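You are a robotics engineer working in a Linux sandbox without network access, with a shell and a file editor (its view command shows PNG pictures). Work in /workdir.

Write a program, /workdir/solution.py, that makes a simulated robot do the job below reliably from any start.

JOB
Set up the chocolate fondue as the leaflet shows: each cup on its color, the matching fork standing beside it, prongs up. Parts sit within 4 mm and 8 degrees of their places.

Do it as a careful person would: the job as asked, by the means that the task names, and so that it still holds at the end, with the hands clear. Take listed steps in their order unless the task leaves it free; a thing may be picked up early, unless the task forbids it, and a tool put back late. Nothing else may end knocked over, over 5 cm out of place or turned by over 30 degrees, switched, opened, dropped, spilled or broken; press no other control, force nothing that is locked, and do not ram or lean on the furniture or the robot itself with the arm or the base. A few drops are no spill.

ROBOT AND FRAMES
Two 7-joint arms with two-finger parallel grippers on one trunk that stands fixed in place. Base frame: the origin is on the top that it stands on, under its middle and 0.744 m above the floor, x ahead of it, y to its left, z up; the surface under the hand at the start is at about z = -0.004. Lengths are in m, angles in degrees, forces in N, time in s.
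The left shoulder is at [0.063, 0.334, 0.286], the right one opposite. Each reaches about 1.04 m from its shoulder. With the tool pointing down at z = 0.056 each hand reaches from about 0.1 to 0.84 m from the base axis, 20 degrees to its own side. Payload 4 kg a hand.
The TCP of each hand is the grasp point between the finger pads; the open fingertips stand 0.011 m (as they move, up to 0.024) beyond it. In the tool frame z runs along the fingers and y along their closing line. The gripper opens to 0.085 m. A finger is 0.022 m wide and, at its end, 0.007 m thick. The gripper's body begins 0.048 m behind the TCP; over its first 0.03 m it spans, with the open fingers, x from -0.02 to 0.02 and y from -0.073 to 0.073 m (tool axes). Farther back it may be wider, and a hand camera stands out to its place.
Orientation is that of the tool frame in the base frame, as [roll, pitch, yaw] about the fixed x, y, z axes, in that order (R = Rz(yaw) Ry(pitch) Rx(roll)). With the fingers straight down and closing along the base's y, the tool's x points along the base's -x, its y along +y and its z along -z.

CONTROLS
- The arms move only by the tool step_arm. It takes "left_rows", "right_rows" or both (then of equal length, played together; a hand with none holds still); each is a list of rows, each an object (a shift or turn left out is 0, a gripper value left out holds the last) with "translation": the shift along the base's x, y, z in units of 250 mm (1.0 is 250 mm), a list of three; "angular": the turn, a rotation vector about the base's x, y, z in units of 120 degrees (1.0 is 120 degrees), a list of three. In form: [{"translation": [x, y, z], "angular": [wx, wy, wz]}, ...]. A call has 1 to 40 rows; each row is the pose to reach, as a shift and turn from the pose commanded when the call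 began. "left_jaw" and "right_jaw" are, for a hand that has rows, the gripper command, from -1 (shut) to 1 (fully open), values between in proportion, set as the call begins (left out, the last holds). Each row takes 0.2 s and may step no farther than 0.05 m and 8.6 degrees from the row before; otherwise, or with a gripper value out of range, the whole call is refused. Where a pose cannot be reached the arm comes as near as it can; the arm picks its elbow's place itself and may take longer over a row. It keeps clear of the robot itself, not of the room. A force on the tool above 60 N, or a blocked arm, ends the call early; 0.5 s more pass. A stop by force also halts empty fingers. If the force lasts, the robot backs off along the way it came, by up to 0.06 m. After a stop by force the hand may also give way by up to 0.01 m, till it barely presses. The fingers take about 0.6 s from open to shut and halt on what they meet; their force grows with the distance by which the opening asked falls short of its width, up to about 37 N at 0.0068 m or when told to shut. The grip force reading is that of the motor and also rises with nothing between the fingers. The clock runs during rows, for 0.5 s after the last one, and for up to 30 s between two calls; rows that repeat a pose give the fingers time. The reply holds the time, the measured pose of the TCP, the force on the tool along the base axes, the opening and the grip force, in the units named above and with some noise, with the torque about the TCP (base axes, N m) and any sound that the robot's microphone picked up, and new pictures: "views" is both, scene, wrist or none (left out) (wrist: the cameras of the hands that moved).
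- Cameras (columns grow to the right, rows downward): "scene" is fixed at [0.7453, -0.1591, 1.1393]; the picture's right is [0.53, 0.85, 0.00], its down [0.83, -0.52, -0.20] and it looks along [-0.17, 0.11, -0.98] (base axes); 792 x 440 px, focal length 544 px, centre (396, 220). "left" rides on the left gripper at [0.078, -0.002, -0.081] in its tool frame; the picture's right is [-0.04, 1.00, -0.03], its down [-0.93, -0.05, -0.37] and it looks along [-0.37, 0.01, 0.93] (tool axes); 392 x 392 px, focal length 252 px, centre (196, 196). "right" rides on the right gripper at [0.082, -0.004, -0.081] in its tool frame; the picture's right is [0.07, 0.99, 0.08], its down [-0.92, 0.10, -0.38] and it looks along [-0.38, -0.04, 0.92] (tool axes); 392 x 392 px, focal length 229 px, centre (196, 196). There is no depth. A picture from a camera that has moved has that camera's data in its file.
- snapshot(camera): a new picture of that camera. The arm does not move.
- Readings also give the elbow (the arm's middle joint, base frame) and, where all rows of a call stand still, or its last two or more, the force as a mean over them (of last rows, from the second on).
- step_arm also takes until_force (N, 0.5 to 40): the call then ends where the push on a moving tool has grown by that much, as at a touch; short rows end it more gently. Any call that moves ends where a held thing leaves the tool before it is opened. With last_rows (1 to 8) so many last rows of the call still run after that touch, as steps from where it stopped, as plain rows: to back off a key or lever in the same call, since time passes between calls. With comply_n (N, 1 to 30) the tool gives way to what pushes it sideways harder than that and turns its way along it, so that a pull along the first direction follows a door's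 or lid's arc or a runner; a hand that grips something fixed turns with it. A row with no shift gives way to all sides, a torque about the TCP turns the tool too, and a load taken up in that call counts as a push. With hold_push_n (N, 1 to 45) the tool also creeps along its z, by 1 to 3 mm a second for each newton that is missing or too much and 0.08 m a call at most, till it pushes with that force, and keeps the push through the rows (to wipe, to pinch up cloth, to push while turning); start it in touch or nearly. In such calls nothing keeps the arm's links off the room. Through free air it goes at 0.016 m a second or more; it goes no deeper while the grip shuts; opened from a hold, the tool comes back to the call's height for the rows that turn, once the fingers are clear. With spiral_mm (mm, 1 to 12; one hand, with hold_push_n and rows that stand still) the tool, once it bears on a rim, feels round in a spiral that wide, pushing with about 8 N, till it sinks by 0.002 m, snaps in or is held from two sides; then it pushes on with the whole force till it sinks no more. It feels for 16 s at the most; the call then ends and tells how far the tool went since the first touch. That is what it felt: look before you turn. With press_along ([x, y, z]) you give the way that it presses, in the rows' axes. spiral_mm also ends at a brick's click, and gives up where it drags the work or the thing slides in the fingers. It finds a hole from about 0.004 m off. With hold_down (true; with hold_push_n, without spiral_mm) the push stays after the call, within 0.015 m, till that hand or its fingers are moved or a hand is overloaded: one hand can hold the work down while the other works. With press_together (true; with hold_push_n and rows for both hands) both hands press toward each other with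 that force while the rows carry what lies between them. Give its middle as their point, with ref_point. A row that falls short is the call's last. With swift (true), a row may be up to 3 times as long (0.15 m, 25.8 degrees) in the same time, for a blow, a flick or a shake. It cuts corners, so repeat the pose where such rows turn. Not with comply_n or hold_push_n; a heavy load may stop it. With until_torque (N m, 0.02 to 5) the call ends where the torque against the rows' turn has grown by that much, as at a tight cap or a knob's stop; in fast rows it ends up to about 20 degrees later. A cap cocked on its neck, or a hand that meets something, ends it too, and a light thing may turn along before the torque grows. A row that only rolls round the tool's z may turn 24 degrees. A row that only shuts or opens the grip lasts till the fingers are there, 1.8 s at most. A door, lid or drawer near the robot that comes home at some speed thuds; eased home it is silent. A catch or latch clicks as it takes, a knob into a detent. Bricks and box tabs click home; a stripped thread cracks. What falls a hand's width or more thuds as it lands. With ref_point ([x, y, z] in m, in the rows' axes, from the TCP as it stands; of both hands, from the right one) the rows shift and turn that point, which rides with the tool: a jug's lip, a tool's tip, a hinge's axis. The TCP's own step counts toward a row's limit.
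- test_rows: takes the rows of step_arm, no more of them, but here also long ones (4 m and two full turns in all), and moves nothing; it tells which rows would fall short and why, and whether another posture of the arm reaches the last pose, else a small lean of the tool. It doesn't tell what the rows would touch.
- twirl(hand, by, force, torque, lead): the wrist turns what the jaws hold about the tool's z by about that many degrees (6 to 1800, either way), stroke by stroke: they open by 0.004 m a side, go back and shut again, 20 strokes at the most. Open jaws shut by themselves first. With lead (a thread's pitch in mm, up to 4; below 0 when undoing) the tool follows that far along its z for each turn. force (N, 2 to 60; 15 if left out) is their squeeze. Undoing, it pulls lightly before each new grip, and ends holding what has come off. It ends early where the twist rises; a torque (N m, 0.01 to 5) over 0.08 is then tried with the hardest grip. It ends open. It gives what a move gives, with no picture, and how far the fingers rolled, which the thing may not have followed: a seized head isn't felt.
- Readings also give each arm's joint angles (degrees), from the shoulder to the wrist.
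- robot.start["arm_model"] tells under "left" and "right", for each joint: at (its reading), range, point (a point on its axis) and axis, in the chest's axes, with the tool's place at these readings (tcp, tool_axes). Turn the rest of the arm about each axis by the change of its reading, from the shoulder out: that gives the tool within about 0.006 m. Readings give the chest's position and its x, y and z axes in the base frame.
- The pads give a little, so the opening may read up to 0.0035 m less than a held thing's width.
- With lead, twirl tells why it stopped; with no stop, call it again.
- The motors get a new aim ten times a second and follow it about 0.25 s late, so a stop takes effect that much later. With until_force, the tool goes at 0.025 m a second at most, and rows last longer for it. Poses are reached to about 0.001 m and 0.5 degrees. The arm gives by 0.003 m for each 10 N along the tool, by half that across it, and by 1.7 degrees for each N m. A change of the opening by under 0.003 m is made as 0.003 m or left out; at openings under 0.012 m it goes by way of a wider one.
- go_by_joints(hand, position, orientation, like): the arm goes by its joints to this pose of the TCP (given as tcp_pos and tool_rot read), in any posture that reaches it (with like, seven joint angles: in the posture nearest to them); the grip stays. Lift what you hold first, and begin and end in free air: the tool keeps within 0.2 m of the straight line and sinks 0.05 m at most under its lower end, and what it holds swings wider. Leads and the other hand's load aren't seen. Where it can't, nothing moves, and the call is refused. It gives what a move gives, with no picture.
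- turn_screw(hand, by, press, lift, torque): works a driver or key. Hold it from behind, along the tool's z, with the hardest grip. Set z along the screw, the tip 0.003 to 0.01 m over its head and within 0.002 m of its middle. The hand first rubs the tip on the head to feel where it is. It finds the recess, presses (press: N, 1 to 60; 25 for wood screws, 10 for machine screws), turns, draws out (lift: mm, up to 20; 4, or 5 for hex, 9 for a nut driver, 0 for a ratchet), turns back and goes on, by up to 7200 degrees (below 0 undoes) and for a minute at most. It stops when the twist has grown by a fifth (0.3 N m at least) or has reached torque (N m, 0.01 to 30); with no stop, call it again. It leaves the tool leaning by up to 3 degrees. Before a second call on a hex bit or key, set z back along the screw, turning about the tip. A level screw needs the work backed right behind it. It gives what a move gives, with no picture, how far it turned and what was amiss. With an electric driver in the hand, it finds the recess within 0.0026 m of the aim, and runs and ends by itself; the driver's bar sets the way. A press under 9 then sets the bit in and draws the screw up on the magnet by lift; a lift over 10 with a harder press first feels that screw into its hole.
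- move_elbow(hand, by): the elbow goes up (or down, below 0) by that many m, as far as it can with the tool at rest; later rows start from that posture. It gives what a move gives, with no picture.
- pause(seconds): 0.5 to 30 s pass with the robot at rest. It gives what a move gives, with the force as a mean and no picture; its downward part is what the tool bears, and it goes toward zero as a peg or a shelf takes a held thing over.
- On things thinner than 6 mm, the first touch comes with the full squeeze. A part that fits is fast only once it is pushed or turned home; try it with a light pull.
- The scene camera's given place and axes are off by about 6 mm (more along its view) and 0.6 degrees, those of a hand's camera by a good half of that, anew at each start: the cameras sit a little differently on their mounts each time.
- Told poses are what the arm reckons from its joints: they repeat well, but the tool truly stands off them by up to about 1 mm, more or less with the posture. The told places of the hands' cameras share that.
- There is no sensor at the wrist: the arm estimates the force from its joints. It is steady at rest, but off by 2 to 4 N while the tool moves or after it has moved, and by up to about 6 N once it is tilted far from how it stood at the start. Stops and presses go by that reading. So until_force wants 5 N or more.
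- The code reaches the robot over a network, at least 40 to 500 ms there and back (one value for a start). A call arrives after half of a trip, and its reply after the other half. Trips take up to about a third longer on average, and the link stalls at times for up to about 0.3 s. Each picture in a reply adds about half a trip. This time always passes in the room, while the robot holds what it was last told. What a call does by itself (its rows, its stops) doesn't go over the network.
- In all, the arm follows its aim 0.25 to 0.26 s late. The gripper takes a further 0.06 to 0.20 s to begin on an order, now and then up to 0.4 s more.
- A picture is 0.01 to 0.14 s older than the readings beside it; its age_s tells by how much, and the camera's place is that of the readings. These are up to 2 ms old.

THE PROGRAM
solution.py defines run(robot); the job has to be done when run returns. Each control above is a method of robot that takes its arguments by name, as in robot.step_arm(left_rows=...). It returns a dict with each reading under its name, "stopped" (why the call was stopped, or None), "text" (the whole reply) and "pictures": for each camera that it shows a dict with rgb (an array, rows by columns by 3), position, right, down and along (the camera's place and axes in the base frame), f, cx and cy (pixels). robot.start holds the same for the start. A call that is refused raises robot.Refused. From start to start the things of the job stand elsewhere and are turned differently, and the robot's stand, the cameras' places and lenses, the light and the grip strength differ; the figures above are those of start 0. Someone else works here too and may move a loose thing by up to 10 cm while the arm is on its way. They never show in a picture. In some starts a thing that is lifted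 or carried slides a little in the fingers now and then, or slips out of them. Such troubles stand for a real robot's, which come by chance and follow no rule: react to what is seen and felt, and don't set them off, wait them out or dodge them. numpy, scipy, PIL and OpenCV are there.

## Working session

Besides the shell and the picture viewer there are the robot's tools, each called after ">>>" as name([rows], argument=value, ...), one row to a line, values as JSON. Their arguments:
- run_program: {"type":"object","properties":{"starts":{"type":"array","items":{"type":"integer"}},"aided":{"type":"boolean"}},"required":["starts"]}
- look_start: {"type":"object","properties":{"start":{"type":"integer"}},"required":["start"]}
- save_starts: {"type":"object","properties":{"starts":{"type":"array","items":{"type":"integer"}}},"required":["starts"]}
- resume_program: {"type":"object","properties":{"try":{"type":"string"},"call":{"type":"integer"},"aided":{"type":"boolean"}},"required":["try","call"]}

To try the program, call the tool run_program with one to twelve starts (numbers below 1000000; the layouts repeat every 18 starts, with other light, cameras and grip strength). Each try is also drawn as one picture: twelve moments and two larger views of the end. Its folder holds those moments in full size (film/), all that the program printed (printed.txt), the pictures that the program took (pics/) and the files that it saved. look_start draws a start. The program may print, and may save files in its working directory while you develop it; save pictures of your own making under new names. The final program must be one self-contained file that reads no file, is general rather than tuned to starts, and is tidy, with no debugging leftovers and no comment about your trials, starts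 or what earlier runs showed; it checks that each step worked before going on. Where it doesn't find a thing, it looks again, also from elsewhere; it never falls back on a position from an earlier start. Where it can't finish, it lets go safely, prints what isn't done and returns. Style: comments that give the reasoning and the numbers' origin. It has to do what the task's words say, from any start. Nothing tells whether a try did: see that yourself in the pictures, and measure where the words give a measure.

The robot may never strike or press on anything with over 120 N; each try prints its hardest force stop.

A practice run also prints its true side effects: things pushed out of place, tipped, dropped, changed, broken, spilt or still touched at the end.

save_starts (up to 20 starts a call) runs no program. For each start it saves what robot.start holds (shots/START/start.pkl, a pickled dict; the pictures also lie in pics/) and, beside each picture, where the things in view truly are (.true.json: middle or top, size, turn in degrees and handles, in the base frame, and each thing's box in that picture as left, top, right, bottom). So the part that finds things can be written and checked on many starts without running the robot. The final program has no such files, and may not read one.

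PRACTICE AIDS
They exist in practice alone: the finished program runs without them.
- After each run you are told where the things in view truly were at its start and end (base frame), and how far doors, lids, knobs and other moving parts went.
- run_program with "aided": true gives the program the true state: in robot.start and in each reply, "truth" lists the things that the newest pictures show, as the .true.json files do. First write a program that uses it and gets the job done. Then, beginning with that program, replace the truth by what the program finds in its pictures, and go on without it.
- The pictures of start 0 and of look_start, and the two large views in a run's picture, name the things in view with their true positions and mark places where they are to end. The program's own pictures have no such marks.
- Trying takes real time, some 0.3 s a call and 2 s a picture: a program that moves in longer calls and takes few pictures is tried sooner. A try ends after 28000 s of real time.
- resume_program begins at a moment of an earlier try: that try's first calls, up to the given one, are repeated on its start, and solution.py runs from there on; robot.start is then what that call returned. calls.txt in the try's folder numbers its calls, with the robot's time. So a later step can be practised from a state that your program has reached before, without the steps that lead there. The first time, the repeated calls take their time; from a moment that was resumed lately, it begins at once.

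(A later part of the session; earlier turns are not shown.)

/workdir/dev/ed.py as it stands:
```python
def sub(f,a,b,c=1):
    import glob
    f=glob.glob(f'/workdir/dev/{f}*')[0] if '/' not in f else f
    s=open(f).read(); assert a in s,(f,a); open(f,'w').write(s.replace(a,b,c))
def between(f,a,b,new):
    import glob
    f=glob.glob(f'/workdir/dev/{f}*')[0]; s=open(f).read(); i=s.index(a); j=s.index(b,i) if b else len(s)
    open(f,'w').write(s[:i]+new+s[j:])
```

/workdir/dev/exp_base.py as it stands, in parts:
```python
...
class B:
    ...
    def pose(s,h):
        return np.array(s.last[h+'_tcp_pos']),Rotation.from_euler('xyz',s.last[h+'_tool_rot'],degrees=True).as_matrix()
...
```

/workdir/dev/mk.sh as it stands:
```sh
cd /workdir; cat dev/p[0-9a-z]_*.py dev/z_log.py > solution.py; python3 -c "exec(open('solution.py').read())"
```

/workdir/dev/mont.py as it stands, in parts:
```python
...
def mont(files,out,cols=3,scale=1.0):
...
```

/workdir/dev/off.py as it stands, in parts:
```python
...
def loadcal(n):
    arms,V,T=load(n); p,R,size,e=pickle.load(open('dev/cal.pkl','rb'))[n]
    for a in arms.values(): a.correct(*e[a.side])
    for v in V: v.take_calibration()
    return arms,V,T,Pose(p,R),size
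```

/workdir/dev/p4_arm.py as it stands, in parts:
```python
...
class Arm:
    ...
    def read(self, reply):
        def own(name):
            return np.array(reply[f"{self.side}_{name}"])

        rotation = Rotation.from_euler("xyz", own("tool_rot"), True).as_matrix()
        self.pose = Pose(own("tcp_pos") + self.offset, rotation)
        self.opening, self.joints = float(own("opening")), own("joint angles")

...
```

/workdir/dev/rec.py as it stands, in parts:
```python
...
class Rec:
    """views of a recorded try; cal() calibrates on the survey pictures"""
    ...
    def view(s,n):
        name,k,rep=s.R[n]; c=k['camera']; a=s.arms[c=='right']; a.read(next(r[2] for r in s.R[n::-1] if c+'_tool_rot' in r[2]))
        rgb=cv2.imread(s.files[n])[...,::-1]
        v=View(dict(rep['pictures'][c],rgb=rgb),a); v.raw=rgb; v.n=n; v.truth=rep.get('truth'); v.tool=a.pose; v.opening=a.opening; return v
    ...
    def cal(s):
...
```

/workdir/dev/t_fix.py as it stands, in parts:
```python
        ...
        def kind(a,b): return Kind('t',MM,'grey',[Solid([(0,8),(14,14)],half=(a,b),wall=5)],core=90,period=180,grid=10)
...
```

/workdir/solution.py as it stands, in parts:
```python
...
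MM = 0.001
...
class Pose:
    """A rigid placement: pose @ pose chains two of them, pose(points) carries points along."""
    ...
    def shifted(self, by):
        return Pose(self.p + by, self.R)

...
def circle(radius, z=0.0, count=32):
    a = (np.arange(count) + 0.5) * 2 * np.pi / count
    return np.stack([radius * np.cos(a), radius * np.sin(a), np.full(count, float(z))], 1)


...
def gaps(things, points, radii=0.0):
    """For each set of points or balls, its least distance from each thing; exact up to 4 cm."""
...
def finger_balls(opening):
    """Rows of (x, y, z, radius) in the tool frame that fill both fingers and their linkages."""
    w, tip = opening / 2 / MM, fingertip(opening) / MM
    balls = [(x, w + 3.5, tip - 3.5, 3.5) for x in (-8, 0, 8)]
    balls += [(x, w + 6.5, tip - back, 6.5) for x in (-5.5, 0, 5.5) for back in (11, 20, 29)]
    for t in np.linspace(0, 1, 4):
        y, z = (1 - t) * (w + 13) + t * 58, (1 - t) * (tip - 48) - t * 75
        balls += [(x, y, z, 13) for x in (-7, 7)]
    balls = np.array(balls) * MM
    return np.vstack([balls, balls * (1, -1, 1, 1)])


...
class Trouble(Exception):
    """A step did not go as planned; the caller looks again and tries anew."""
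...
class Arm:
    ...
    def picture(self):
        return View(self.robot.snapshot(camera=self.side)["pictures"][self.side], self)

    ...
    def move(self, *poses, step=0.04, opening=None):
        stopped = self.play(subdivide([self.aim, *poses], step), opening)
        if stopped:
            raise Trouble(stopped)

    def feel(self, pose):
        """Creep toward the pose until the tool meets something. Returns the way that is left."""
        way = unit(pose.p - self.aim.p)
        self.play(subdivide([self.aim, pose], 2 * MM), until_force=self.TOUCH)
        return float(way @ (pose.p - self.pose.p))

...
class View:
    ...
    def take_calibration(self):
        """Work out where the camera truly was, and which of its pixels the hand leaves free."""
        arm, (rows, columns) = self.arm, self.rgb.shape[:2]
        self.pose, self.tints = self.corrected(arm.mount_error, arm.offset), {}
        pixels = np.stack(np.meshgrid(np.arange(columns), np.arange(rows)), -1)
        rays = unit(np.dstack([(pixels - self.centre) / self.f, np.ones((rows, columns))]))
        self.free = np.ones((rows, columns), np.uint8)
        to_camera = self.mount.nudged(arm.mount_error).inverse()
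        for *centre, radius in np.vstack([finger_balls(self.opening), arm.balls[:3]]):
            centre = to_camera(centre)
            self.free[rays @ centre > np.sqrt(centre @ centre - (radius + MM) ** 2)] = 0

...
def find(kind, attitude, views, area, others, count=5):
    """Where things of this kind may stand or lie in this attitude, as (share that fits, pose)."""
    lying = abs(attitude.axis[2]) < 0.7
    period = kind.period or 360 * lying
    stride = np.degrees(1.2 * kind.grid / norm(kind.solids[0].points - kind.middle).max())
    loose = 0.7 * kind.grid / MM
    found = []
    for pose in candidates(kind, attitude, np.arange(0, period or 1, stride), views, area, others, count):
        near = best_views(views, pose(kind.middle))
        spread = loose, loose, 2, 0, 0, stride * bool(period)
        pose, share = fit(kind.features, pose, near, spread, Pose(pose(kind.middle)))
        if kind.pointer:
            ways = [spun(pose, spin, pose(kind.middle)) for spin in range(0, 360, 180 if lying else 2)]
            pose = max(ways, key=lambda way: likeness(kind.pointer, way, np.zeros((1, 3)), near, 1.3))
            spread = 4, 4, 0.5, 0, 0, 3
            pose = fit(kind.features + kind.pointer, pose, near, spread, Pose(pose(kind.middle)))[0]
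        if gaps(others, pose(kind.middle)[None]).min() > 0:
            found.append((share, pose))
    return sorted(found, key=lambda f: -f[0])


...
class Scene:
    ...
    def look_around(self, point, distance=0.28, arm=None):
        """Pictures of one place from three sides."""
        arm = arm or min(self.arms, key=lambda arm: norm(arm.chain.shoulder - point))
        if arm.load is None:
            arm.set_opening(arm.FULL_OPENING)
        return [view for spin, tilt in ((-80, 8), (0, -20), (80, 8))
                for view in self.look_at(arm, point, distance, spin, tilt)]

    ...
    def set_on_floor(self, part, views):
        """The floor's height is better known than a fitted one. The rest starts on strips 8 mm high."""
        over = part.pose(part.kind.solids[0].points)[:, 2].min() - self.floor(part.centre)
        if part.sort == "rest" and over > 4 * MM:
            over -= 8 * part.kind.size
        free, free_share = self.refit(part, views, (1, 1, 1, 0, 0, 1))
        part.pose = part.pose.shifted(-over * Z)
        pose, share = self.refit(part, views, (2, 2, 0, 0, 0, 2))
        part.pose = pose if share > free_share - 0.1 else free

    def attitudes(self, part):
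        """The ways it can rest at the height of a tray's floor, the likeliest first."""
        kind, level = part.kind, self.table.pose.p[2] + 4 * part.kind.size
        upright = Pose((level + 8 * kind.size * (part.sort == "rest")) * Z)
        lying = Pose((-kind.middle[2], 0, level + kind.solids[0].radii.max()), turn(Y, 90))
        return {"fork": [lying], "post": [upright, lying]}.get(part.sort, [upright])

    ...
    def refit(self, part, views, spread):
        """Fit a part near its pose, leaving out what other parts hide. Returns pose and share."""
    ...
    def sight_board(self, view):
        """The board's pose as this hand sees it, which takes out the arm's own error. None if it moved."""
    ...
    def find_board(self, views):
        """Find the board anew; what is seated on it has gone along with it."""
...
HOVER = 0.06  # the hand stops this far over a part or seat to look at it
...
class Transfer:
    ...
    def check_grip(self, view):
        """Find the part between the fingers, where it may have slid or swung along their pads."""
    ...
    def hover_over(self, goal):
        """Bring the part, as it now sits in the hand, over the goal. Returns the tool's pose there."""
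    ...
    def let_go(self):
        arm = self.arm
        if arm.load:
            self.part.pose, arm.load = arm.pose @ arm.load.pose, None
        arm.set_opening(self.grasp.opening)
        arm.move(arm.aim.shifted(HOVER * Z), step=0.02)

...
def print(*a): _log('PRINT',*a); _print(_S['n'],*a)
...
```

```bash
cd /workdir && cat dev/pa_plan.py dev/pb_job.py
```

```text
# ---------------------------------------------------------------- choosing how to take a part

HOVER = 0.06  # the hand stops this far over a part or seat to look at it

Grasp = collections.namedtuple("Grasp", "tool width opening cost")  # tool: in the part's frame
Plan = collections.namedtuple("Plan", "cost arm grasp")


def grasps(part):
    """The ways to hold a part, leaving out those that its symmetry repeats."""
    size = part.kind.size

    def grasp(contact, depth, width, spin, tilt, spare, cost):
        """The fingertips reach depth beyond the contact; they come in with spare more than width."""
        R = tool_rotation(spin, tilt)
        tcp = np.multiply(contact, size) + (depth * size - fingertip(width * size)) * R[:, 2]
        return Grasp(Pose(tcp, R), width * size, width * size + spare * MM, cost + 12 / spare)

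    def rod(height):
        """For a lying rod, a corner of each fingertip comes to 0.7 mm over the floor."""
        return [grasp(height * Z, (5.2 - 11.5 * np.cos(np.radians(tilt))) / np.sin(np.radians(tilt)),
                      11.8, 0, sense * tilt, spare, (90 - tilt) / 40)
                for tilt in (40, 45, 50, 56, 62, 70, 80, 90) for sense in (1, -1) for spare in (14, 8, 4)]

    def from_above(height, depth, width, tilts):
        return [grasp(height * Z, depth, width, 0, tilt, spare, abs(tilt) / 10)
                for tilt in tilts for spare in (16, 7)]

    if part.sort == "cup":
        options = from_above(35, 16, 51, (0, -12, 12, -24, 24))
    elif part.sort == "holder":  # the fingertips stay over the 6 mm that sink into the board
        options = from_above(12, 4.3, 45.5, (0, -6, 6))
    elif part.sort == "light":
        options = from_above(12, 2.5, 36.5, (0, -6, 6))
    elif part.sort == "post":
        options = from_above(62, 8, 11.8, (0, -10, 10, -20, 20)) if part.pose.axis[2] > 0.7 else rod(52)
    elif part.sort == "rest":  # by one of its sides, with a finger in the big hole
        options = [grasp((0, 46.5, 4), 3.2, 21, spin, 0, spare, 0)
                   for spin in (0, 180) for spare in (16, 8)]
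    elif part.sort == "pot":  # by its wall, since it would swing down on its handle
        options = [grasp(turn(Z, around) @ (0, 51, 48), 12, 6, around + flip, tilt, 20, abs(tilt) / 6)
                   for around in range(-135, 136, 15) for flip in (0, 180) for tilt in (0, -12, 12)]
    else:
        options = rod(64)
    return options


def equivalents(kind, pose):
    """The turns about its axis after which a thing is the same; a lying rod keeps its roll."""
    period = kind.period or (15 if abs(pose.axis[2]) > 0.7 else 180)
    return [Pose(R=turn(Z, spin)) for spin in range(0, 360, 360 if kind.name == "pot" else period)]


def rate(arm, tools, grasp, things):
    """The cost of coming down to each tool pose: strain of the arm plus nearness to things."""
    p, R = stacked(tools)
    q, cost = arm.chain.easiest(p, R)
    cost = (cost + arm.chain.easiest(p + HOVER * Z, R)[1]) / 2
    ok = np.isfinite(cost) & (R[:, 2, 2] < 0.05)
    cost[~ok] = np.inf
    if ok.any():
        gap = np.min([arm.clearance(q[ok], p[ok] + lift * Z, R[ok], things, [grasp.opening])
                      for lift in (0, 0.012, 0.03)], 0)
        # The fingers' balls are a little oversize, so a slight overlap is only costly.
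        cost[ok] += np.where(gap > -3 * MM, 4 * np.exp(-np.maximum(gap, -0.01) / (4 * MM)), np.inf).sum(1)
    return cost


def placings(arm, part, grasp, goal, things):
    """The tool poses that bring a part so held to the goal, and their costs."""
    turns = equivalents(part.kind, goal)
    tools = [goal @ turned @ grasp.tool for turned in turns]
    cost = rate(arm, tools, grasp, things)
    if part.sort == "fork":  # its prongs will have to be twisted into line afterwards
        cost += [(wrap(heading(turned.R[:, 0]), 180) / 50) ** 2 for turned in turns]
    return tools, cost


def plan(arms, part, start, goal, things):
    """The best arm and grasp to bring a part from one pose to another, or None."""
    best = Plan(np.inf, None, None)
    for arm, grasp in itertools.product(arms, grasps(part)):
        own_gap = part.kind.distance(grasp.tool(arm.balls[:, :3])) - arm.balls[:, 3]
        if grasp.cost > best.cost or own_gap.min() < 0:
            continue
        holds = [turned @ grasp.tool for turned in equivalents(part.kind, start)]
        tools = [start @ hold for hold in holds]
        cost = grasp.cost + rate(arm, tools, grasp, things)
        for failed in part.failed:
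            cost += [4 * (norm(t.p - failed.p) < 0.01 and norm(rotvec(t.R @ failed.R.T)) < 20) for t in tools]
        if cost.min() < best.cost:
            total = cost.min() + placings(arm, part, grasp, goal, things)[1].min()
            if total < best.cost:
                best = Plan(total, arm, grasp._replace(tool=holds[cost.argmin()]))
    return best if best.arm else None


# ---------------------------------------------------------------- moving one part

class Transfer:
    """One part's way in one hand, from where it is to its seat or to another place."""

    def __init__(self, scene, part, chosen):
        self.scene, self.part, self.arm, self.grasp = scene, part, chosen.arm, chosen.grasp

    def holding(self):
        return abs(self.arm.opening - self.grasp.width) < 2 * MM + 0.2 * self.grasp.width

    def take(self):
        scene, part, arm, grasp = self.scene, self.part, self.arm, self.grasp
        arm.set_opening(grasp.opening)
        scene.travel(arm, (part.pose @ grasp.tool).shifted(HOVER * Z))
        pose, share = scene.refit(part, [arm.picture()], (3, 3, 0.3, 0, 0, 2))
        if share < 0.3:
            raise Trouble("it is no longer where it was")
        part.pose, tool = pose, pose @ grasp.tool
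        arm.move(tool.shifted(0.034 * Z))
        blocked = arm.feel(tool) > 2.5 * MM
        if not blocked:
            arm.set_opening(0)
        if blocked or not self.holding():
            part.failed.append(tool)
            self.let_go()
            raise Trouble("the fingers met something" if blocked else "the fingers did not close on it")
        # Closing has centred it between the fingers; otherwise it is where the picture showed it.
        off = tool.inverse()(arm.pose.p) * (1, 0, 1)
        arm.load = Thing(part.kind, grasp.tool.inverse().shifted(-off))
        part.origin, part.pose, part.seated = part.origin or pose, None, False
        arm.move(tool.shifted(0.03 * Z), step=0.015)

    def check_grip(self, view):
        """Find the part between the fingers, where it may have slid or swung along their pads."""
        arm, kind = self.arm, self.part.kind
        if not self.holding():
            raise Trouble("it has slipped out")
        firm = (1, 2, 1, 2.5, 1, 1) if kind.name == "pot" else (0.4, 0.2, 0.4, 0.1, 0.3, 0.1)
        (pose, share), (slid, slid_share) = (
            fit(kind.features + kind.pointer, arm.pose @ arm.load.pose, [view], spread, arm.pose)
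            for spread in (firm, np.maximum(firm, (5, 0, 5, 0, 6, 0))))
        arm.load.pose = arm.pose.inverse() @ (slid if slid_share > share + 0.3 else pose)

    def hover_over(self, goal):
        """Bring the part, as it now sits in the hand, over the goal. Returns the tool's pose there."""
        arm = self.arm
        grasp = self.grasp._replace(tool=arm.load.pose.inverse())
        tools, cost = placings(arm, self.part, grasp, goal, self.scene.things())
        there = np.array([norm(tool.p + HOVER * Z - arm.pose.p) < 0.02
                          and norm(rotvec(tool.R @ arm.pose.R.T)) < 8 for tool in tools])
        best = np.argmin(cost - 3 * there)
        if np.isinf(cost[best]):
            raise Trouble("held like this it can't be put there")
        if not there[best]:
            self.scene.travel(arm, tools[best].shifted(HOVER * Z))
        return tools[best]

    def insert(self):
        """Lower the part into its seat. Where it lands on the edge, try again all round that spot."""
        scene, part, arm = self.scene, self.part, self.arm
        for _ in range(2):
            self.hover_over(scene.board.pose @ part.seat)
            view = arm.picture()
            self.check_grip(view)
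            board = scene.sight_board(view)
            if board:
                break
            scene.find_board(scene.look_around(scene.board.pose.p, arm=arm))
        tool = self.hover_over((board or scene.board.pose) @ part.seat)
        above, beyond = (part.sink + 4 * MM) * Z, 4 * MM
        for offset in np.vstack([np.zeros(3), circle(part.play, 0, 6), circle(2 * part.play, 0, 12)]):
            arm.move(tool.shifted(offset + above), step=0.02)
            short = arm.feel(tool.shifted(offset - beyond * Z)) - beyond
            if 2 * MM < short < part.sink - 3 * MM:
                # It has entered but binds. The arm has given way toward the hole, so go on from there.
                short = arm.feel(Pose(np.append(arm.pose.p[:2], tool.p[2] - beyond), tool.R)) - beyond
            if -3 * MM < short < max(part.sink / 2, 3 * MM):
                return self.let_go()
            arm.move(tool.shifted(offset + above))
        raise Trouble("it does not go in")

    def set_down(self, place):
        self.hover_over(place)
        self.check_grip(self.arm.picture())
        tool = self.hover_over(place)
        self.arm.move(tool.shifted(0.02 * Z))
        self.arm.feel(tool.shifted(-6 * MM * Z))
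        self.let_go()

    def let_go(self):
        arm = self.arm
        if arm.load:
            self.part.pose, arm.load = arm.pose @ arm.load.pose, None
        arm.set_opening(self.grasp.opening)
        arm.move(arm.aim.shifted(HOVER * Z), step=0.02)

    def give_up(self):
        """Get the hand empty: put the part back where it came from, or else straight down."""
        if self.arm.load and self.holding():
            try:
                self.set_down(self.part.origin)
            except Trouble:
                for _ in range(6):
                    if not self.holding() or self.arm.feel(self.arm.aim.shifted(-0.07 * Z)) > 3 * MM:
                        break
        if self.arm.load:
            self.let_go()


# ---------------------------------------------------------------- the job

def stopover(scene, part, goal, limit):
    """A place to lay the part down and take it anew, if that costs less than the limit."""
    things, best = scene.things(without=part), (limit, None, None)
    places = [part.pose] + [other.origin for other in scene.parts if other.sort == part.sort and other.origin]
    for place, spin in itertools.product(places, (180, 0, 90, 270)):
        place = spun(place, spin, place(part.kind.height / 2 * Z))
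        if gaps(things, place(part.kind.skin)[None] + 4 * MM * Z).min() > 2 * MM:
            onward = plan(scene.arms, part, place, goal, things)
            there = onward and onward.cost < best[0] and plan(scene.arms, part, part.pose, place, things)
            if there and there.cost + onward.cost < best[0]:
                best = there.cost + onward.cost, there, place
    return best[1:]


def misplacement(scene, part):
    """How far a part is from its seat, as a share of the 4 mm and 8 degrees that are allowed."""
    off = (scene.board.pose @ part.seat).inverse() @ part.pose
    period = 360 if part.sort == "pot" else part.kind.period
    turned = abs(wrap(heading(off.R[:, 0]), period)) if period else 0
    return max(norm(off(part.kind.middle) - part.kind.middle) / (4 * MM), angle_between(off.axis, Z) / 8,
               turned / 8)


def inspect(scene, part, views):
    """Note whether the pictures show the part on its seat, with a margin for their own error."""
    pose, share = scene.refit(part, views, (1.5, 1.5, 1, 1, 1, 1.5))
    if share > 0.3:
        part.pose = pose
    part.seated = share > 0.3 and misplacement(scene, part) < 0.75


def move_part(scene, part):
    """One go at a part: onto its seat or, where no grasp suits both ends, to a stopover."""
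    goal = scene.board.pose @ part.seat
    chosen, place = plan(scene.arms, part, part.pose, goal, scene.things(without=part)), None
    if chosen is None or chosen.cost > 10:
        first_leg, place = stopover(scene, part, goal, chosen.cost if chosen else np.inf)
        chosen = first_leg or chosen
    if chosen is None:
        raise Trouble("no hand can take it")
    transfer = Transfer(scene, part, chosen)
    try:
        transfer.take()
        if place:
            return transfer.set_down(place)
        transfer.insert()
    except Trouble:
        transfer.give_up()
        raise
    part.pose.p[2] = goal.p[2]
    inspect(scene, part, [chosen.arm.picture()])
    if not part.seated:
        inspect(scene, part, scene.look_around(part.centre, 0.2))
    if not part.seated:
        raise Trouble("it does not sit right")


def seat_part(scene, part):
    lost = part.pose is None
    for spin in (40, -40, 20, -20):
        try:
            if lost:
                scene.look_again(spin)
            if part.pose is None:
                raise Trouble("it is not to be found")
            lost = False
            move_part(scene, part)
        except Trouble as trouble:
            print(f"{part.kind.name}: {trouble}")
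            lost = True
        if part.seated:
            break
    return part.seated


def align_prongs(scene, fork):
    """Pinch the fork's flat head from above and twist it into line with the board."""
    goal, things = scene.board.pose @ fork.seat, scene.things(without=fork)
    off = heading(goal.R.T @ fork.pose.R[:, 0])
    # The pads square up a head that is within some 40 degrees of them. Otherwise they halt on its
    # edges, 8 mm apart, and it stands crosswise to what was thought.
    for guess in (off, off + 90, off + 45, off - 45):
        options = []
        for arm, spin, tilt in itertools.product(scene.arms, (90, 270), range(-45, 46, 15)):
            R = tool_rotation(spin, tilt)
            grasp = Grasp(Pose(178 * fork.kind.size * Z - 0.018 * R[:, 2], R), 0, 0.024, abs(tilt) / 15)
            way = [goal @ Pose(R=turn(Z, t)) @ grasp.tool for t in np.linspace(wrap(guess, 180), 0, 13)]
            options.append((grasp.cost + rate(arm, way, grasp, things).max(), arm, way))
        cost, arm, way = min(options, key=lambda option: option[0])
        if np.isinf(cost):
            continue
        arm.set_opening(grasp.opening)
        scene.travel(arm, way[0].shifted(0.045 * Z))
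        arm.move(way[0].shifted(0.024 * Z))
        if arm.feel(way[0]) < 3 * MM:
            arm.set_opening(0)
        flat = arm.opening < 3 * MM
        if flat:
            arm.move(*way[1:])
        arm.set_opening(grasp.opening)
        arm.move(arm.aim.shifted(0.045 * Z))
        if flat:
            fork.pose = goal
            return True
    return False


def run(robot):
    arms = [Arm(robot, side) for side in ("left", "right")]
    scene = Scene(arms)
    for arm in arms:
        arm.move(arm.aim.shifted(max(0.36 - arm.aim.p[2], 0) * Z))
        arm.go_by_joints(arm.home, arm.posture(arm.home))
    scene.survey(0)
    right = arms[1].chain.shoulder
    forks = sorted(scene.parts[-6:], key=lambda fork: -norm(scene.board.pose(fork.seat.p) - right))
    for part in scene.parts[:-6] + forks:
        if not seat_part(scene, part):
            print("not done:", part.kind.name)
            break
    for fork in forks:
        if fork.seated and not align_prongs(scene, fork):
            print("not aligned:", fork.kind.name)
    views = scene.look_around(scene.board.pose.p, 0.36)
    for part in scene.parts:
        if part.pose:
            inspect(scene, part, views)
    for arm in arms:
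        scene.travel(arm, arm.home)
```

```bash
cd /workdir; cat dev/z_log.py dev/rec.py dev/t_scene.py dev/t_plan.py dev/ed.py dev/moves.py; ls runs shots
```

```text
# ================= development logging only
import pickle as _pk, sys as _sys, traceback as _tb, time as _tm
_L=[]; _REC=[]; _S=dict(n=0,truth=[],known={},clock=0)
def _log(*a): _L.append(f"{_S['n']:4d} {_S['clock']:5.0f} "+' '.join(str(x) for x in a))
_print=print
def print(*a): _log('PRINT',*a); _print(_S['n'],*a)
class _R:
    def __init__(s,r): s._r=r; s.start=r.start; s.Refused=r.Refused; s.note('start',{},r.start)
    def note(s,name,k,rep):
        d={a:b for a,b in rep.items() if a not in('pictures','text')}; d['pictures']={c:{a:b for a,b in p.items() if a!='rgb'} for c,p in rep.get('pictures',{}).items()}
        _REC.append((name,k,d)); _S['clock']=rep.get('clock',_S['clock'])
        if rep.get('heard'): _log('HEARD',rep['heard'])
        if rep.get('stopped') and 'until_force' not in k: _log('STOPPED',name,rep['stopped'])
        if rep.get('truth') and rep.get('pictures'):
            _S['truth']=rep['truth']
    def __getattr__(s,name):
        def f(**k):
            _S['n']+=1
            try: rep=getattr(s._r,name)(**k)
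            except s.Refused as e: _REC.append((name,k,str(e))); _log('REFUSED',name,e); raise
            s.note(name,k,rep); return rep
        return f
def _true(kind,pose):
    nm=kind.name.split(); tt=[x for x in _S['truth'] if nm[0] in x['name'].split() and nm[-1]==x['name'].split()[-1]]
    if not tt or pose is None: return ''
    c=pose((0,-25*kind.size*(kind.name=='pot'),-12*kind.size if kind.name=='board' else kind.height/2)); t=min(tt,key=lambda x:norm(c-x['centre']))
    return f"err{((c-t['centre'])*1000).round(1)} tilt {angle_between(pose.axis,Z):.0f}/{t['tilt']} yaw {heading(pose.R[:,0]):.0f}/{t['yaw']:.0f}"
_fit=fit
def fit(features,pose,views,spread,pivot,covers=()):
    p,s=_fit(features,pose,views,spread,pivot,covers)
    f=_sys._getframe(1); names=[]
    while f and len(names)<4: names.append(f.f_code.co_name); f=f.f_back
    if not {'find','calibrate','find_tray'}&set(names):
        d=pivot.inverse()@p@pose.inverse()@pivot
        _log('  fit',[n for n in names if n[0]!='<' and n not in('refit','g')][0],f'{s:.2f} v{len(views)}',(d.p*1000).round(1),rotvec(d.R).round(1))
    return p,s
def _wrap(owner,name,after=None,before=None):
    old=owner[name] if isinstance(owner,dict) else getattr(owner,name)
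    def g(*a,**k):
        if before: before(*a)
        r=old(*a,**k)
        if after: after(r,*a)
        return r
    owner.__setitem__(name,g) if isinstance(owner,dict) else setattr(owner,name,g)
_G=globals()
_wrap(_G,'find',lambda r,kind,*a:_log('  find',kind.name,[round(x[0],2) for x in r[:6 if kind.name=='post' else 3]],r[0][1](kind.middle).round(3) if r else ''))
_wrap(_G,'find_tray',lambda r,*a:_log('  tray',round(r[0],2),r[1] and r[1].kind.solids[0].half,r[1] and r[1].pose.p.round(3)))
_wrap(_G,'calibrate',lambda r,*a:_log('calibrate',r[0].p.round(4),round(heading(r[0].R[:,0]),1),round(r[1]*1000,4),round(r[2],2)))
_wrap(Scene,'refit',lambda r,s,part,*a:_log('   ',part.kind.name,_true(part.kind,r[0])) if _S['truth'] else 0)
_wrap(Scene,'find_board',before=lambda *a:_log('FIND_BOARD'))
_wrap(Transfer,'take',lambda r,s:_log('  took',s.arm.opening),lambda s:_log('TAKE',s.part.kind.name,s.arm.side,s.part.centre.round(3),'tilt',round(angle_between((s.part.pose@s.grasp.tool).axis,-Z))))
_wrap(Transfer,'check_grip',lambda r,s,v:_log('    grip',s.arm.opening,_true(s.part.kind,s.arm.pose@s.arm.load.pose)))
_wrap(Transfer,'set_down',before=lambda s,p:_log('SET_DOWN',p.p.round(3)))
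_wrap(Arm,'feel',lambda r,s,p:_log('  feel left',round(r*1000,1),((s.pose.p-p.p)[:2]*1000).round(1)))
_wrap(_G,'inspect',lambda r,sc,part,v:_log('  inspect',part.kind.name,part.seated,round(misplacement(sc,part),2)))
_wrap(_G,'align_prongs',lambda r,sc,f:_log('  aligned',r),lambda sc,f:_log('ALIGN',f.kind.name))
_wrap(Arm,'set_opening',lambda r,s,o:_log('  shut',s.opening) if o==0 else 0)
_run=run
def run(robot):
    np.set_printoptions(suppress=True); t=_tm.process_time()
    try: _run(_R(robot))
    except Exception: _log(_tb.format_exc()); _print(_tb.format_exc()[-900:])
    finally:
        _print('calls',_S['n'],'clock',_S['clock'],'cpu',round(_tm.process_time()-t))
        if not _S.get('replay'): open('log.txt','w').write('\n'.join(_L)+'\n'); _pk.dump(_REC,open('rec.pkl','wb'))
exec(open('dev/off.py').read())
import os
class Rec:
    """views of a recorded try; cal() calibrates on the survey pictures"""
    def __init__(s,d):
        s.d=d=d if '/' in d else 'runs/'+d.replace('_','_start'); s.R=pickle.load(open(d+'/rec.pkl','rb'))
        s.arms=[Arm(NS(start=s.R[0][2]),x) for x in('left','right')]
        s.shots=[n for n,r in enumerate(s.R) if r[0]=='snapshot']
        s.files=dict(zip(s.shots,sorted(glob.glob(d+'/pics/*.png'),key=lambda f:int(f.split('/')[-1].split('_')[0]))[3:]))
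        s.first=min([n for n,r in enumerate(s.R) if any(k.endswith('_jaw') and v<.99 for k,v in r[1].items())]+[9999])
    def view(s,n):
        name,k,rep=s.R[n]; c=k['camera']; a=s.arms[c=='right']; a.read(next(r[2] for r in s.R[n::-1] if c+'_tool_rot' in r[2]))
        rgb=cv2.imread(s.files[n])[...,::-1]
        v=View(dict(rep['pictures'][c],rgb=rgb),a); v.raw=rgb; v.n=n; v.truth=rep.get('truth'); v.tool=a.pose; v.opening=a.opening; return v
    def survey_views(s): return [s.view(n) for n in s.shots if n<s.first]
    def cal(s):
        f=s.d+'/cal.pkl'
        if not os.path.exists(f):
            V=s.survey_views(); size=.965*MM
            b,col,m=locate_board(V,Scene.AREA,dict.fromkeys(COLOURS,.012),size)[:3]; b,size,sh=calibrate(s.arms,V,b.shifted(18*MM*Z),size)
            pickle.dump((b.p,b.R,size,col,[(a.mount_error,a.offset) for a in s.arms]),open(f,'wb'))
        p,R,s.size,s.colours,e=pickle.load(open(f,'rb')); s.board=Pose(p,R); s.K=catalogue(s.size); s.table=p[2]-24*s.size
        for a,x in zip(s.arms,e): a.correct(*x)
        return s
def draw(v,things=(),z=2):
    im=cv2.resize(v.raw[...,::-1],None,fx=z,fy=z,interpolation=cv2.INTER_CUBIC); im=(255*(im/255.)**.7).astype('u1')
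    for k,p in things:
        if (p(k.middle)-v.pose.p)@v.pose.axis<.03: continue
        for pts,look in k.features+k.pointer:
            on,n=outline(pts,p,v); uv=v.project(p(on))
            for u,f in zip(uv,sample(v.free,uv)):
                if np.abs(u).max()<2000: cv2.circle(im,tuple(((u+.5)*z-.5).round().astype(int).tolist()),1,(255,255,0) if f else (0,0,255),-1)
    cv2.putText(im,str(getattr(v,'n','')),(2,14),0,.5,(0,255,255),1)
    return im
def crop(v,k,p,size=300,pad=25,look=None):
    """outline points coloured by the weight they get"""
    uv=v.project(p(k.solids[0].points)); c=(uv.min(0)+uv.max(0))/2; h=min((uv.max(0)-uv.min(0)).max()/2+pad,200); z=size/2/h
    M=np.array([[z,0,size/2-z*c[0]],[0,z,size/2-z*c[1]]]); im=cv2.warpAffine(np.ascontiguousarray(v.raw[...,::-1]),M,(size,size),flags=cv2.INTER_CUBIC); im=(255*(im/255.)**.7).astype('u1')
    e=Edges(k.features,p,v,v.free,3); o,w=e.nearest(np.full(len(e.points),.2))
    for u,ww in zip(e.pixels@M[:,:2].T+M[:,2],w): cv2.circle(im,tuple(u.round().astype(int).tolist()),2,(0,int(255*ww),int(255*(1-ww))),-1)
    cv2.putText(im,f"{v.arm.side[0]}{getattr(v,'n','')} {w.mean() if len(w) else 0:.2f}",(2,14),0,.5,(0,255,255),1)
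    return im
def scenefile(n):
    size,fx,parts=pickle.load(open(f'dev/scene{n}.pkl','rb')); K=catalogue(size)
    return [(K[nm],Pose(*p)) for nm,p,*_ in parts if p]
exec(open('dev/rec.py').read())
def mkscene(n):
    if '_' in n:
        r=Rec(n); arms=r.arms; V=r.survey_views(); T=[t for v in V for t in v.truth or []]
    else:
        fake,V,T=load(int(n)); st=pickle.load(open('shots/0/start.pkl','rb'))
        arms=[Arm(NS(start=st),s) for s in('left','right')]
        for v in V: v.arm=arms[v.arm.side=='right']
    sc=Scene(arms); sc.look_at=lambda *a,**k:[]; sc.look_over_half=lambda arm,spin=0:[v for v in V if v.arm is arm]
    return sc,V,T
_find=find; LOG=[]
def find(kind,*a,**k):
    F=_find(kind,*a,**k); LOG.append(kind.name[:3]+kind.name.split()[-1][0]+' '+'/'.join('%.2f'%f[0] for f in (F or [[0]])[:6 if kind.name=='post' else 2])); return F
if __name__=='__main__':
  for n in sys.argv[1:]:
    sc,V,T=mkscene(n); t=time.time(); LOG.clear(); sc.survey(0); bad=[]
    for p in sc.parts:
        k=p.kind; name=k.name
        if p.pose is None: bad.append(name+' MISSING'); continue
        tt=[x for x in T if name.split()[0] in x['name'].split() and name.split()[-1]==x['name'].split()[-1]]
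        c=p.pose((0,-25*k.size*(name=='pot'),k.height/2))
        if tt:
            e=min((c-x['centre'] for x in tt),key=norm)*1000
            if norm(e)>2.3: bad.append(f'{name} {e.round(1)}')
    print(n,'%.0fs'%(time.time()-t),len(sc.trays),len(sc.blocks),len(sc.leaflets),bad,' '.join(l for l in LOG if l[:4] in ('holh','teal','posp','blob') or (l[:3]!='tra' and float(l.split()[-1][:4])<.5)))
    pickle.dump((sc.kinds['board'].size,[(f.kind.name,f.kind.solids[0].half[:2],f.pose.p,f.pose.R) for f in sc.things() if not isinstance(f,Part)],[(p.kind.name,p.pose and (p.pose.p,p.pose.R),p.seat.p,p.sink,p.play) for p in sc.parts]),open(f'dev/scene{n}.pkl','wb'))
exec(open('dev/off.py').read())
def loadscene(n):
    size,table,fx,parts=pickle.load(open(f'dev/scene{n}.pkl','rb'))
    st=pickle.load(open('shots/0/start.pkl','rb'))
    arms=[Arm(NS(start=st),s) for s in('left','right')]
    sc=Scene(arms); K=sc.kinds=catalogue(size); sc.table=table
    sc.fixtures=[Thing(K[nm],Pose(p,R)) for nm,p,R in fx]; sc.board=sc.fixtures[1]; sc.trays=[t for t in sc.fixtures if 'tray' in t.kind.name]
    for nm,pose,seat,sink,play in parts:
        P=Part(K[nm],seat/size,sink/size,play/MM); P.pose=pose and Pose(*pose); sc.parts.append(P)
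    return sc
if __name__=='__main__':
  for n in map(int,sys.argv[1:]):
    sc=loadscene(n); out=[]
    print(n,'board',sc.board.pose.p.round(3),round(heading(sc.board.pose.R[:,0])))
    for part in sc.parts:
        if part.pose is None: continue
        goal=sc.board.pose@part.seat; t=time.time()
        P=plan(sc.arms,part,part.pose,goal,sc.things(without=part)); t=time.time()-t
        if P: 
            tool=part.pose@P.grasp.tool
            out.append(f"{part.kind.name[:3]}{part.sort[0]} {P.arm.side[0]} {P.cost:.1f} t{angle_between(tool.axis,-Z):.0f} s{(P.grasp.opening-P.grasp.width)*1000:.0f} {t:.1f}s")
        else: out.append(f"{part.kind.name} NONE {t:.1f}s")
        part.pose=goal
    print('  '+' | '.join(out))
def sub(f,a,b,c=1):
    import glob
    f=glob.glob(f'/workdir/dev/{f}*')[0] if '/' not in f else f
    s=open(f).read(); assert a in s,(f,a); open(f,'w').write(s.replace(a,b,c))
def between(f,a,b,new):
    import glob
    f=glob.glob(f'/workdir/dev/{f}*')[0]; s=open(f).read(); i=s.index(a); j=s.index(b,i) if b else len(s)
    open(f,'w').write(s[:i]+new+s[j:])
import pickle,sys,numpy as np
R=pickle.load(open(sys.argv[1]+'/rec.pkl','rb')); pat=sys.argv[2].split(',') if sys.argv[2:] else ['']; K={}
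for n,(name,k,rep) in enumerate(R):
    if isinstance(rep,str) or not rep['pictures']: continue
    for t in rep.get('truth') or []:
        if 'post' in t['name'] or not any(p in t['name'] for p in pat): continue
        o=K.get(t['name'])
        if o and np.linalg.norm(np.subtract(o[1]['centre'],t['centre']))>.0025: print(o[0],'->',n,t['name'],o[1]['centre'],t['centre'],t['yaw'],t['tilt'])
        K[t['name']]=n,t
print(sorted(K))
runs:
002_start0
003_start0
005_start0
006_start0
007_start0
008_start0
009_start0
010_start0
011_start91
012_start91
012_start92
013_start100
013_start101
013_start102
013_start106
013_start107
013_start94
013_start96
014_start0
014_start5

shots:
0
1
10
11
12
13
14
15
16
17
18
19
2
20
21
22
23
24
25
26
27
28
29
3
30
31
32
33
34
35
36
4
5
54
6
7
8
9
```

View /workdir/start0/pics/000_scene.png

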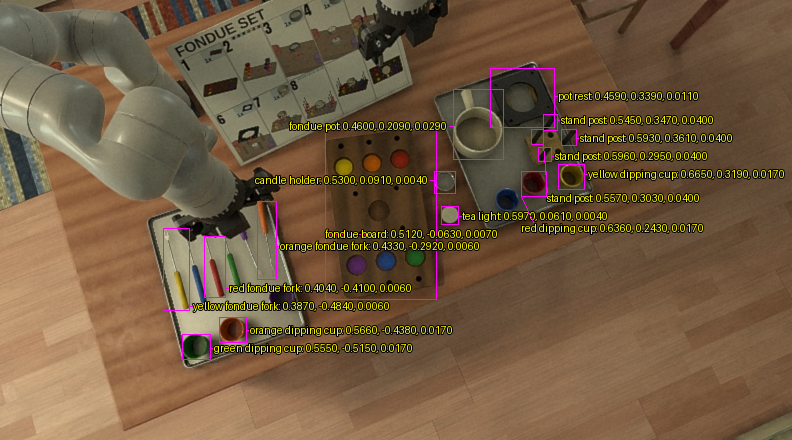

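```bash
cd /workdir && cat dev/off.py; cat dev/t_fix.py; cat dev/mont.py; ls runs/014_start0 runs/014_start0/film; cat dev/lg.sh
```

```text
import pickle,glob,sys,time
from types import SimpleNamespace as NS
for f in sorted(glob.glob('dev/p[0-9a-z]_*.py')): exec(compile(open(f).read(),f,'exec'))
sys.path.insert(0,'dev'); from mont import mont
np.set_printoptions(suppress=True,linewidth=200)
FILES={int(f.split('start')[1].split('/')[0]):f for f in glob.glob('runs/01[23]_*/shots.pkl')}
class FakeArm:
    def __init__(s,side): s.side=side; s.mount_error=np.zeros(6); s.offset=np.zeros(3); s.balls=hand_balls(np.array([.08,0,-.081]))
    def correct(s,m,o): s.mount_error,s.offset=m,o
def load(n):
    truth,S=pickle.load(open(FILES[n],'rb'))
    arms={s:FakeArm(s) for s in('left','right')}; V=[]; T={}
    for tag,side,pic,pose,op,tr in S:
        a=arms[side]; a.pose=Pose(*pose); a.opening=op; a.load=None; v=View(pic,a); v.tag=tag; v.raw=pic['rgb']; V.append(v)
        for t in tr or []: T[t['name']+(str(np.round(np.array(t['centre'][:2])/.02)) if 'post' in t['name'] else '')]=t
    L=[]
    for t in list(truth)+list(T.values()):
        if not any(u['name']==t['name'] and norm(np.subtract(u['centre'],t['centre']))<.005 for u in L): L.append(t)
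    return arms,V,L
def loadcal(n):
    arms,V,T=load(n); p,R,size,e=pickle.load(open('dev/cal.pkl','rb'))[n]
    for a in arms.values(): a.correct(*e[a.side])
    for v in V: v.take_calibration()
    return arms,V,T,Pose(p,R),size
exec(open('/workdir/dev/rec.py').read())
def ray(v,uv): return v.pose.R@unit(np.append((np.array(uv)-v.centre)/v.f,1))
def onplane(v,uv,z): d=ray(v,uv); return v.pose.p+d*(z-v.pose.p[2])/d[2]
def data(n):
    if isinstance(n,str): r=Rec(n).cal(); return r.survey_views(),r.size,r.table
    arms,V,T,B,size=loadcal(n); return V,size,B.p[2]-24*size
if __name__=='__main__':
  for n,a,b,c in(('014_0',(168,290),(567,250),(1237-1254,470)),('014_5',(157,926-627),(530,904-627),(1272-1254,1087-627))):
    V,size,table=data(n); A,B=(onplane(V[10],np.array(x)/1.6,table+.002) for x in(a,b)); w=unit(B-A)
    v=V[21]; d=ray(v,np.array(c)/1.6); C=v.pose.p+d*((A-v.pose.p)@w)/(d@w)
    print(n,size,A,B,norm(A-B),norm(C-A),np.degrees(np.arcsin((C-A)[2]/norm(C-A))))
  for n in ['014_0','014_5',91,92,94,96,100,101,102,106,107]:
    V,size,table=data(n); tb=[Thing(catalogue(size)['table'],Pose(table*Z))]; out=[]
    for area in([(.38,-.52),(.65,-.22)],[(.38,.18),(.65,.52)]):
        def kind(a,b): return Kind('t',MM,'grey',[Solid([(0,8),(14,14)],half=(a,b),wall=5)],core=90,period=180,grid=10)
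        F=find(kind(150,108),Pose(table*Z),V,area,tb,3); best=[]
        for s,p in F[:2]:
            near=best_views(V,p.p); ab=[150,108]
            for it in range(4):
                c=[]
                for d in range(-12,13,2) if it<2 else (-1,0,1):
                    t=list(ab); t[it%2]+=d; q,s=fit(kind(*t).features,p,near,(7,7,0,0,0,1),p); c.append((s,t,q))
                s,ab,p=max(c,key=lambda x:x[0])
            best.append((s,ab,p))
        s,ab,p=max(best,key=lambda x:x[0]); out.append(f'{s:.2f} {ab} {(np.array(ab)*MM/size).round()} {p.p[:2].round(3)} {heading(p.R[:,0]):.0f}')
    print(n,round(size*1000,3),out)
import sys, numpy as np, cv2
def mont(files,out,cols=3,scale=1.0):
    ims=[cv2.imread(f) if isinstance(f,str) else f for f in files]
    ims=[cv2.resize(i,None,fx=scale,fy=scale,interpolation=cv2.INTER_CUBIC) for i in ims]
    h=max(i.shape[0] for i in ims); w=max(i.shape[1] for i in ims)
    rows=(len(ims)+cols-1)//cols
    g=np.zeros((rows*h,cols*w,3),np.uint8)
    for k,i in enumerate(ims):
        if isinstance(files[k],str): cv2.putText(i,files[k].split('/')[-1],(2,12),0,0.4,(0,255,255),1)
        g[k//cols*h:k//cols*h+i.shape[0],k%cols*w:k%cols*w+i.shape[1]]=i
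    cv2.imwrite(out,g)
if __name__=='__main__':
    mont(sys.argv[4:],sys.argv[1],int(sys.argv[2]),float(sys.argv[3]))
runs/014_start0:
cal.pkl
calls.txt
film
film.png
log.txt
pics
printed.txt
rec.pkl
solution.py

runs/014_start0/film:
00_0s.png
01_44s.png
02_106s.png
03_176s.png
04_248s.png
05_388s.png
06_546s.png
07_850s.png
08_1000s.png
09_1174s.png
10_1450s.png
11_1686s.png
grep -v -E '^(like|left_|right_|clock|chest)' $1 | sed -E 's/\[[-0-9., ]{35,}\]//; s/the force on the tool changed[^[]*//; s/(left|right) move //; s/\{.stopped.*//; s/ +/ /g' | cut -c1-230
```

```bash
cd /workdir && cat > /tmp/t.py <<'E'
exec(open('dev/rec.py').read())
ims=[]
for n in (91,94):
    arms,V,T,B,size=loadcal(n)
    for side in ('left','right'):
        v=[v for v in V if v.arm.side==side][1]
        im=(255*(v.raw[...,::-1]/255.)**.6).astype('u1').copy()
        cs,_=cv2.findContours(v.free,cv2.RETR_LIST,cv2.CHAIN_APPROX_NONE); cv2.drawContours(im,cs,-1,(0,255,0),1)
        ims.append(im)
r=Rec('014_0').cal()
for n in [n for n in r.shots if n>r.first][0:40:10]:
    v=r.view(n); im=(255*(v.raw[...,::-1]/255.)**.6).astype('u1').copy()
    cs,_=cv2.findContours(v.free,cv2.RETR_LIST,cv2.CHAIN_APPROX_NONE); cv2.drawContours(im,cs,-1,(0,255,0),1); ims.append(im)
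mont(ims,'/tmp/m.png',4,1.0)
E
python3 /tmp/t.py
```

```text
(no output)
```

View /tmp/m.png

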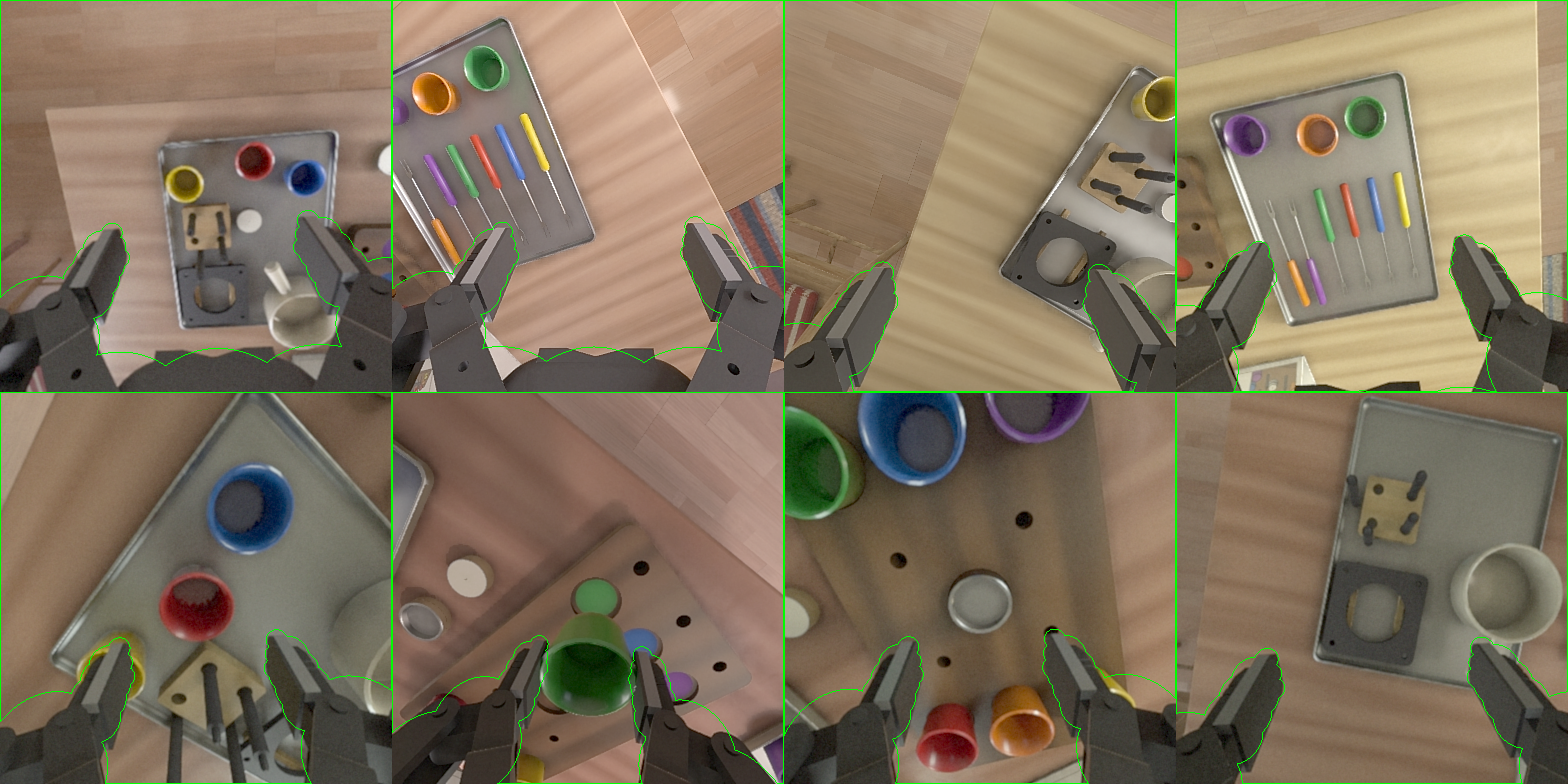

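```bash
cd /workdir && cat > /tmp/e.py <<'E'
exec(open('dev/ed.py').read())
sub('p3',"for back in (11, 20, 29)]","for back in (11, 19, 27, 35)]")
sub('p5',"""        for *centre, radius in np.vstack([finger_balls(self.opening), arm.balls[:3]]):
""","""        palm = arm.balls[:3] * (1, 1, 1, 1.2)
        for *centre, radius in np.vstack([finger_balls(self.opening), palm]):
""")
sub('p6',"""        if gaps(others, pose(kind.middle)[None]).min() > 0:
""","""        if len(near) > 1 and gaps(others, pose(kind.middle)[None]).min() > 0:
""")
between('p9',"        free, free_share = self.refit","    def attitudes","""        if abs(over) < 7 * MM:
            part.pose = part.pose.shifted(-over * Z)
            part.pose = self.refit(part, views, (2, 2, 0, 0, 0, 2))[0]

""")
between('pb',"    def insert(self):","    def set_down",'''    def aim_at_seat(self):
        """Hover over the seat and look at part and board. Returns the tool pose that seats it."""
        scene = self.scene
        for _ in range(2):
            self.hover_over(scene.board.pose @ self.part.seat)
            view = self.arm.picture()
            self.check_grip(view)
            board = scene.sight_board(view)
            if board:
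                break
            scene.find_board(scene.look_around(scene.board.pose.p, arm=self.arm))
        return self.hover_over((board or scene.board.pose) @ self.part.seat)

    def insert(self):
        """Lower the part into its seat. Where it lands on the edge, aim anew and try all round."""
        part, arm = self.part, self.arm
        above, beyond = (part.sink + 4 * MM) * Z, 4 * MM
        for ring in range(3):
            tool = self.aim_at_seat()
            for offset in np.vstack([np.zeros(3), circle(ring * part.play, 0, 6 * ring)]):
                arm.move(tool.shifted(offset + above), step=0.02)
                short = arm.feel(tool.shifted(offset - beyond * Z)) - beyond
                if 2 * MM < short < part.sink - 3 * MM:
                    # It has entered but binds. The arm has given way toward the hole: go on from there.
                    short = arm.feel(Pose(np.append(arm.pose.p[:2], tool.p[2] - beyond), tool.R)) - beyond
                if -3 * MM < short < max(part.sink / 2, 3 * MM):
                    return self.let_go()
                arm.move(tool.shifted(offset + above))
            arm.move(tool.shifted(HOVER * Z))
        raise Trouble("it does not go in")

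''')
E
python3 /tmp/e.py && sh dev/mk.sh && python3 -c "
import numpy as np,warnings; warnings.simplefilter('error')
exec(open('solution.py').read()); print(circle(0,0,0).shape)"; (python3 dev/t_scene.py 91 014_0 & python3 dev/t_scene.py 94 96; wait)
```

```text
0 (0, 3)
91 60s 2 1 1 ['post MISSING', 'post MISSING', 'post MISSING'] resr 0.47/0.25 holh 0.65/0.53 teal 0.82/0.67 posp 0.73 blob 0.62/0.35
014_0 60s 2 1 1 [] holh 0.72 teal 0.76/0.66 posp 0.70/0.62/0.60/0.58 blob 0.56/0.43
94 60s 2 1 2 ['orange cup [ 2.2 -2.3 -0.4]', 'green cup [ 2.6 -2.1 -0.4]', 'orange fork [ 1.8 -1.5  0.3]', 'yellow fork [ 1.1 -2.3  0.3]'] leal 0.08/0.07 purc 0.46/0.11 redf 0.49/0.39 holh 0.71/0.50 teal 0.82/0.63 posp 0.78/0.70/0.69/0.63/0.48/0.31 blob 0.63/0.39
96 67s 2 1 1 [] leal 0.48/0.41 holh 0.73/0.47 teal 0.70/0.67 posp 0.83/0.79/0.68/0.68 blob 0.67/0.38Exception ignored in: <_io.FileIO name='solution.py' mode='rb' closefd=True>
Traceback (most recent call last):
  File "<string>", line 3, in <module>
ResourceWarning: unclosed file <_io.TextIOWrapper name='solution.py' mode='r' encoding='UTF-8'>
```

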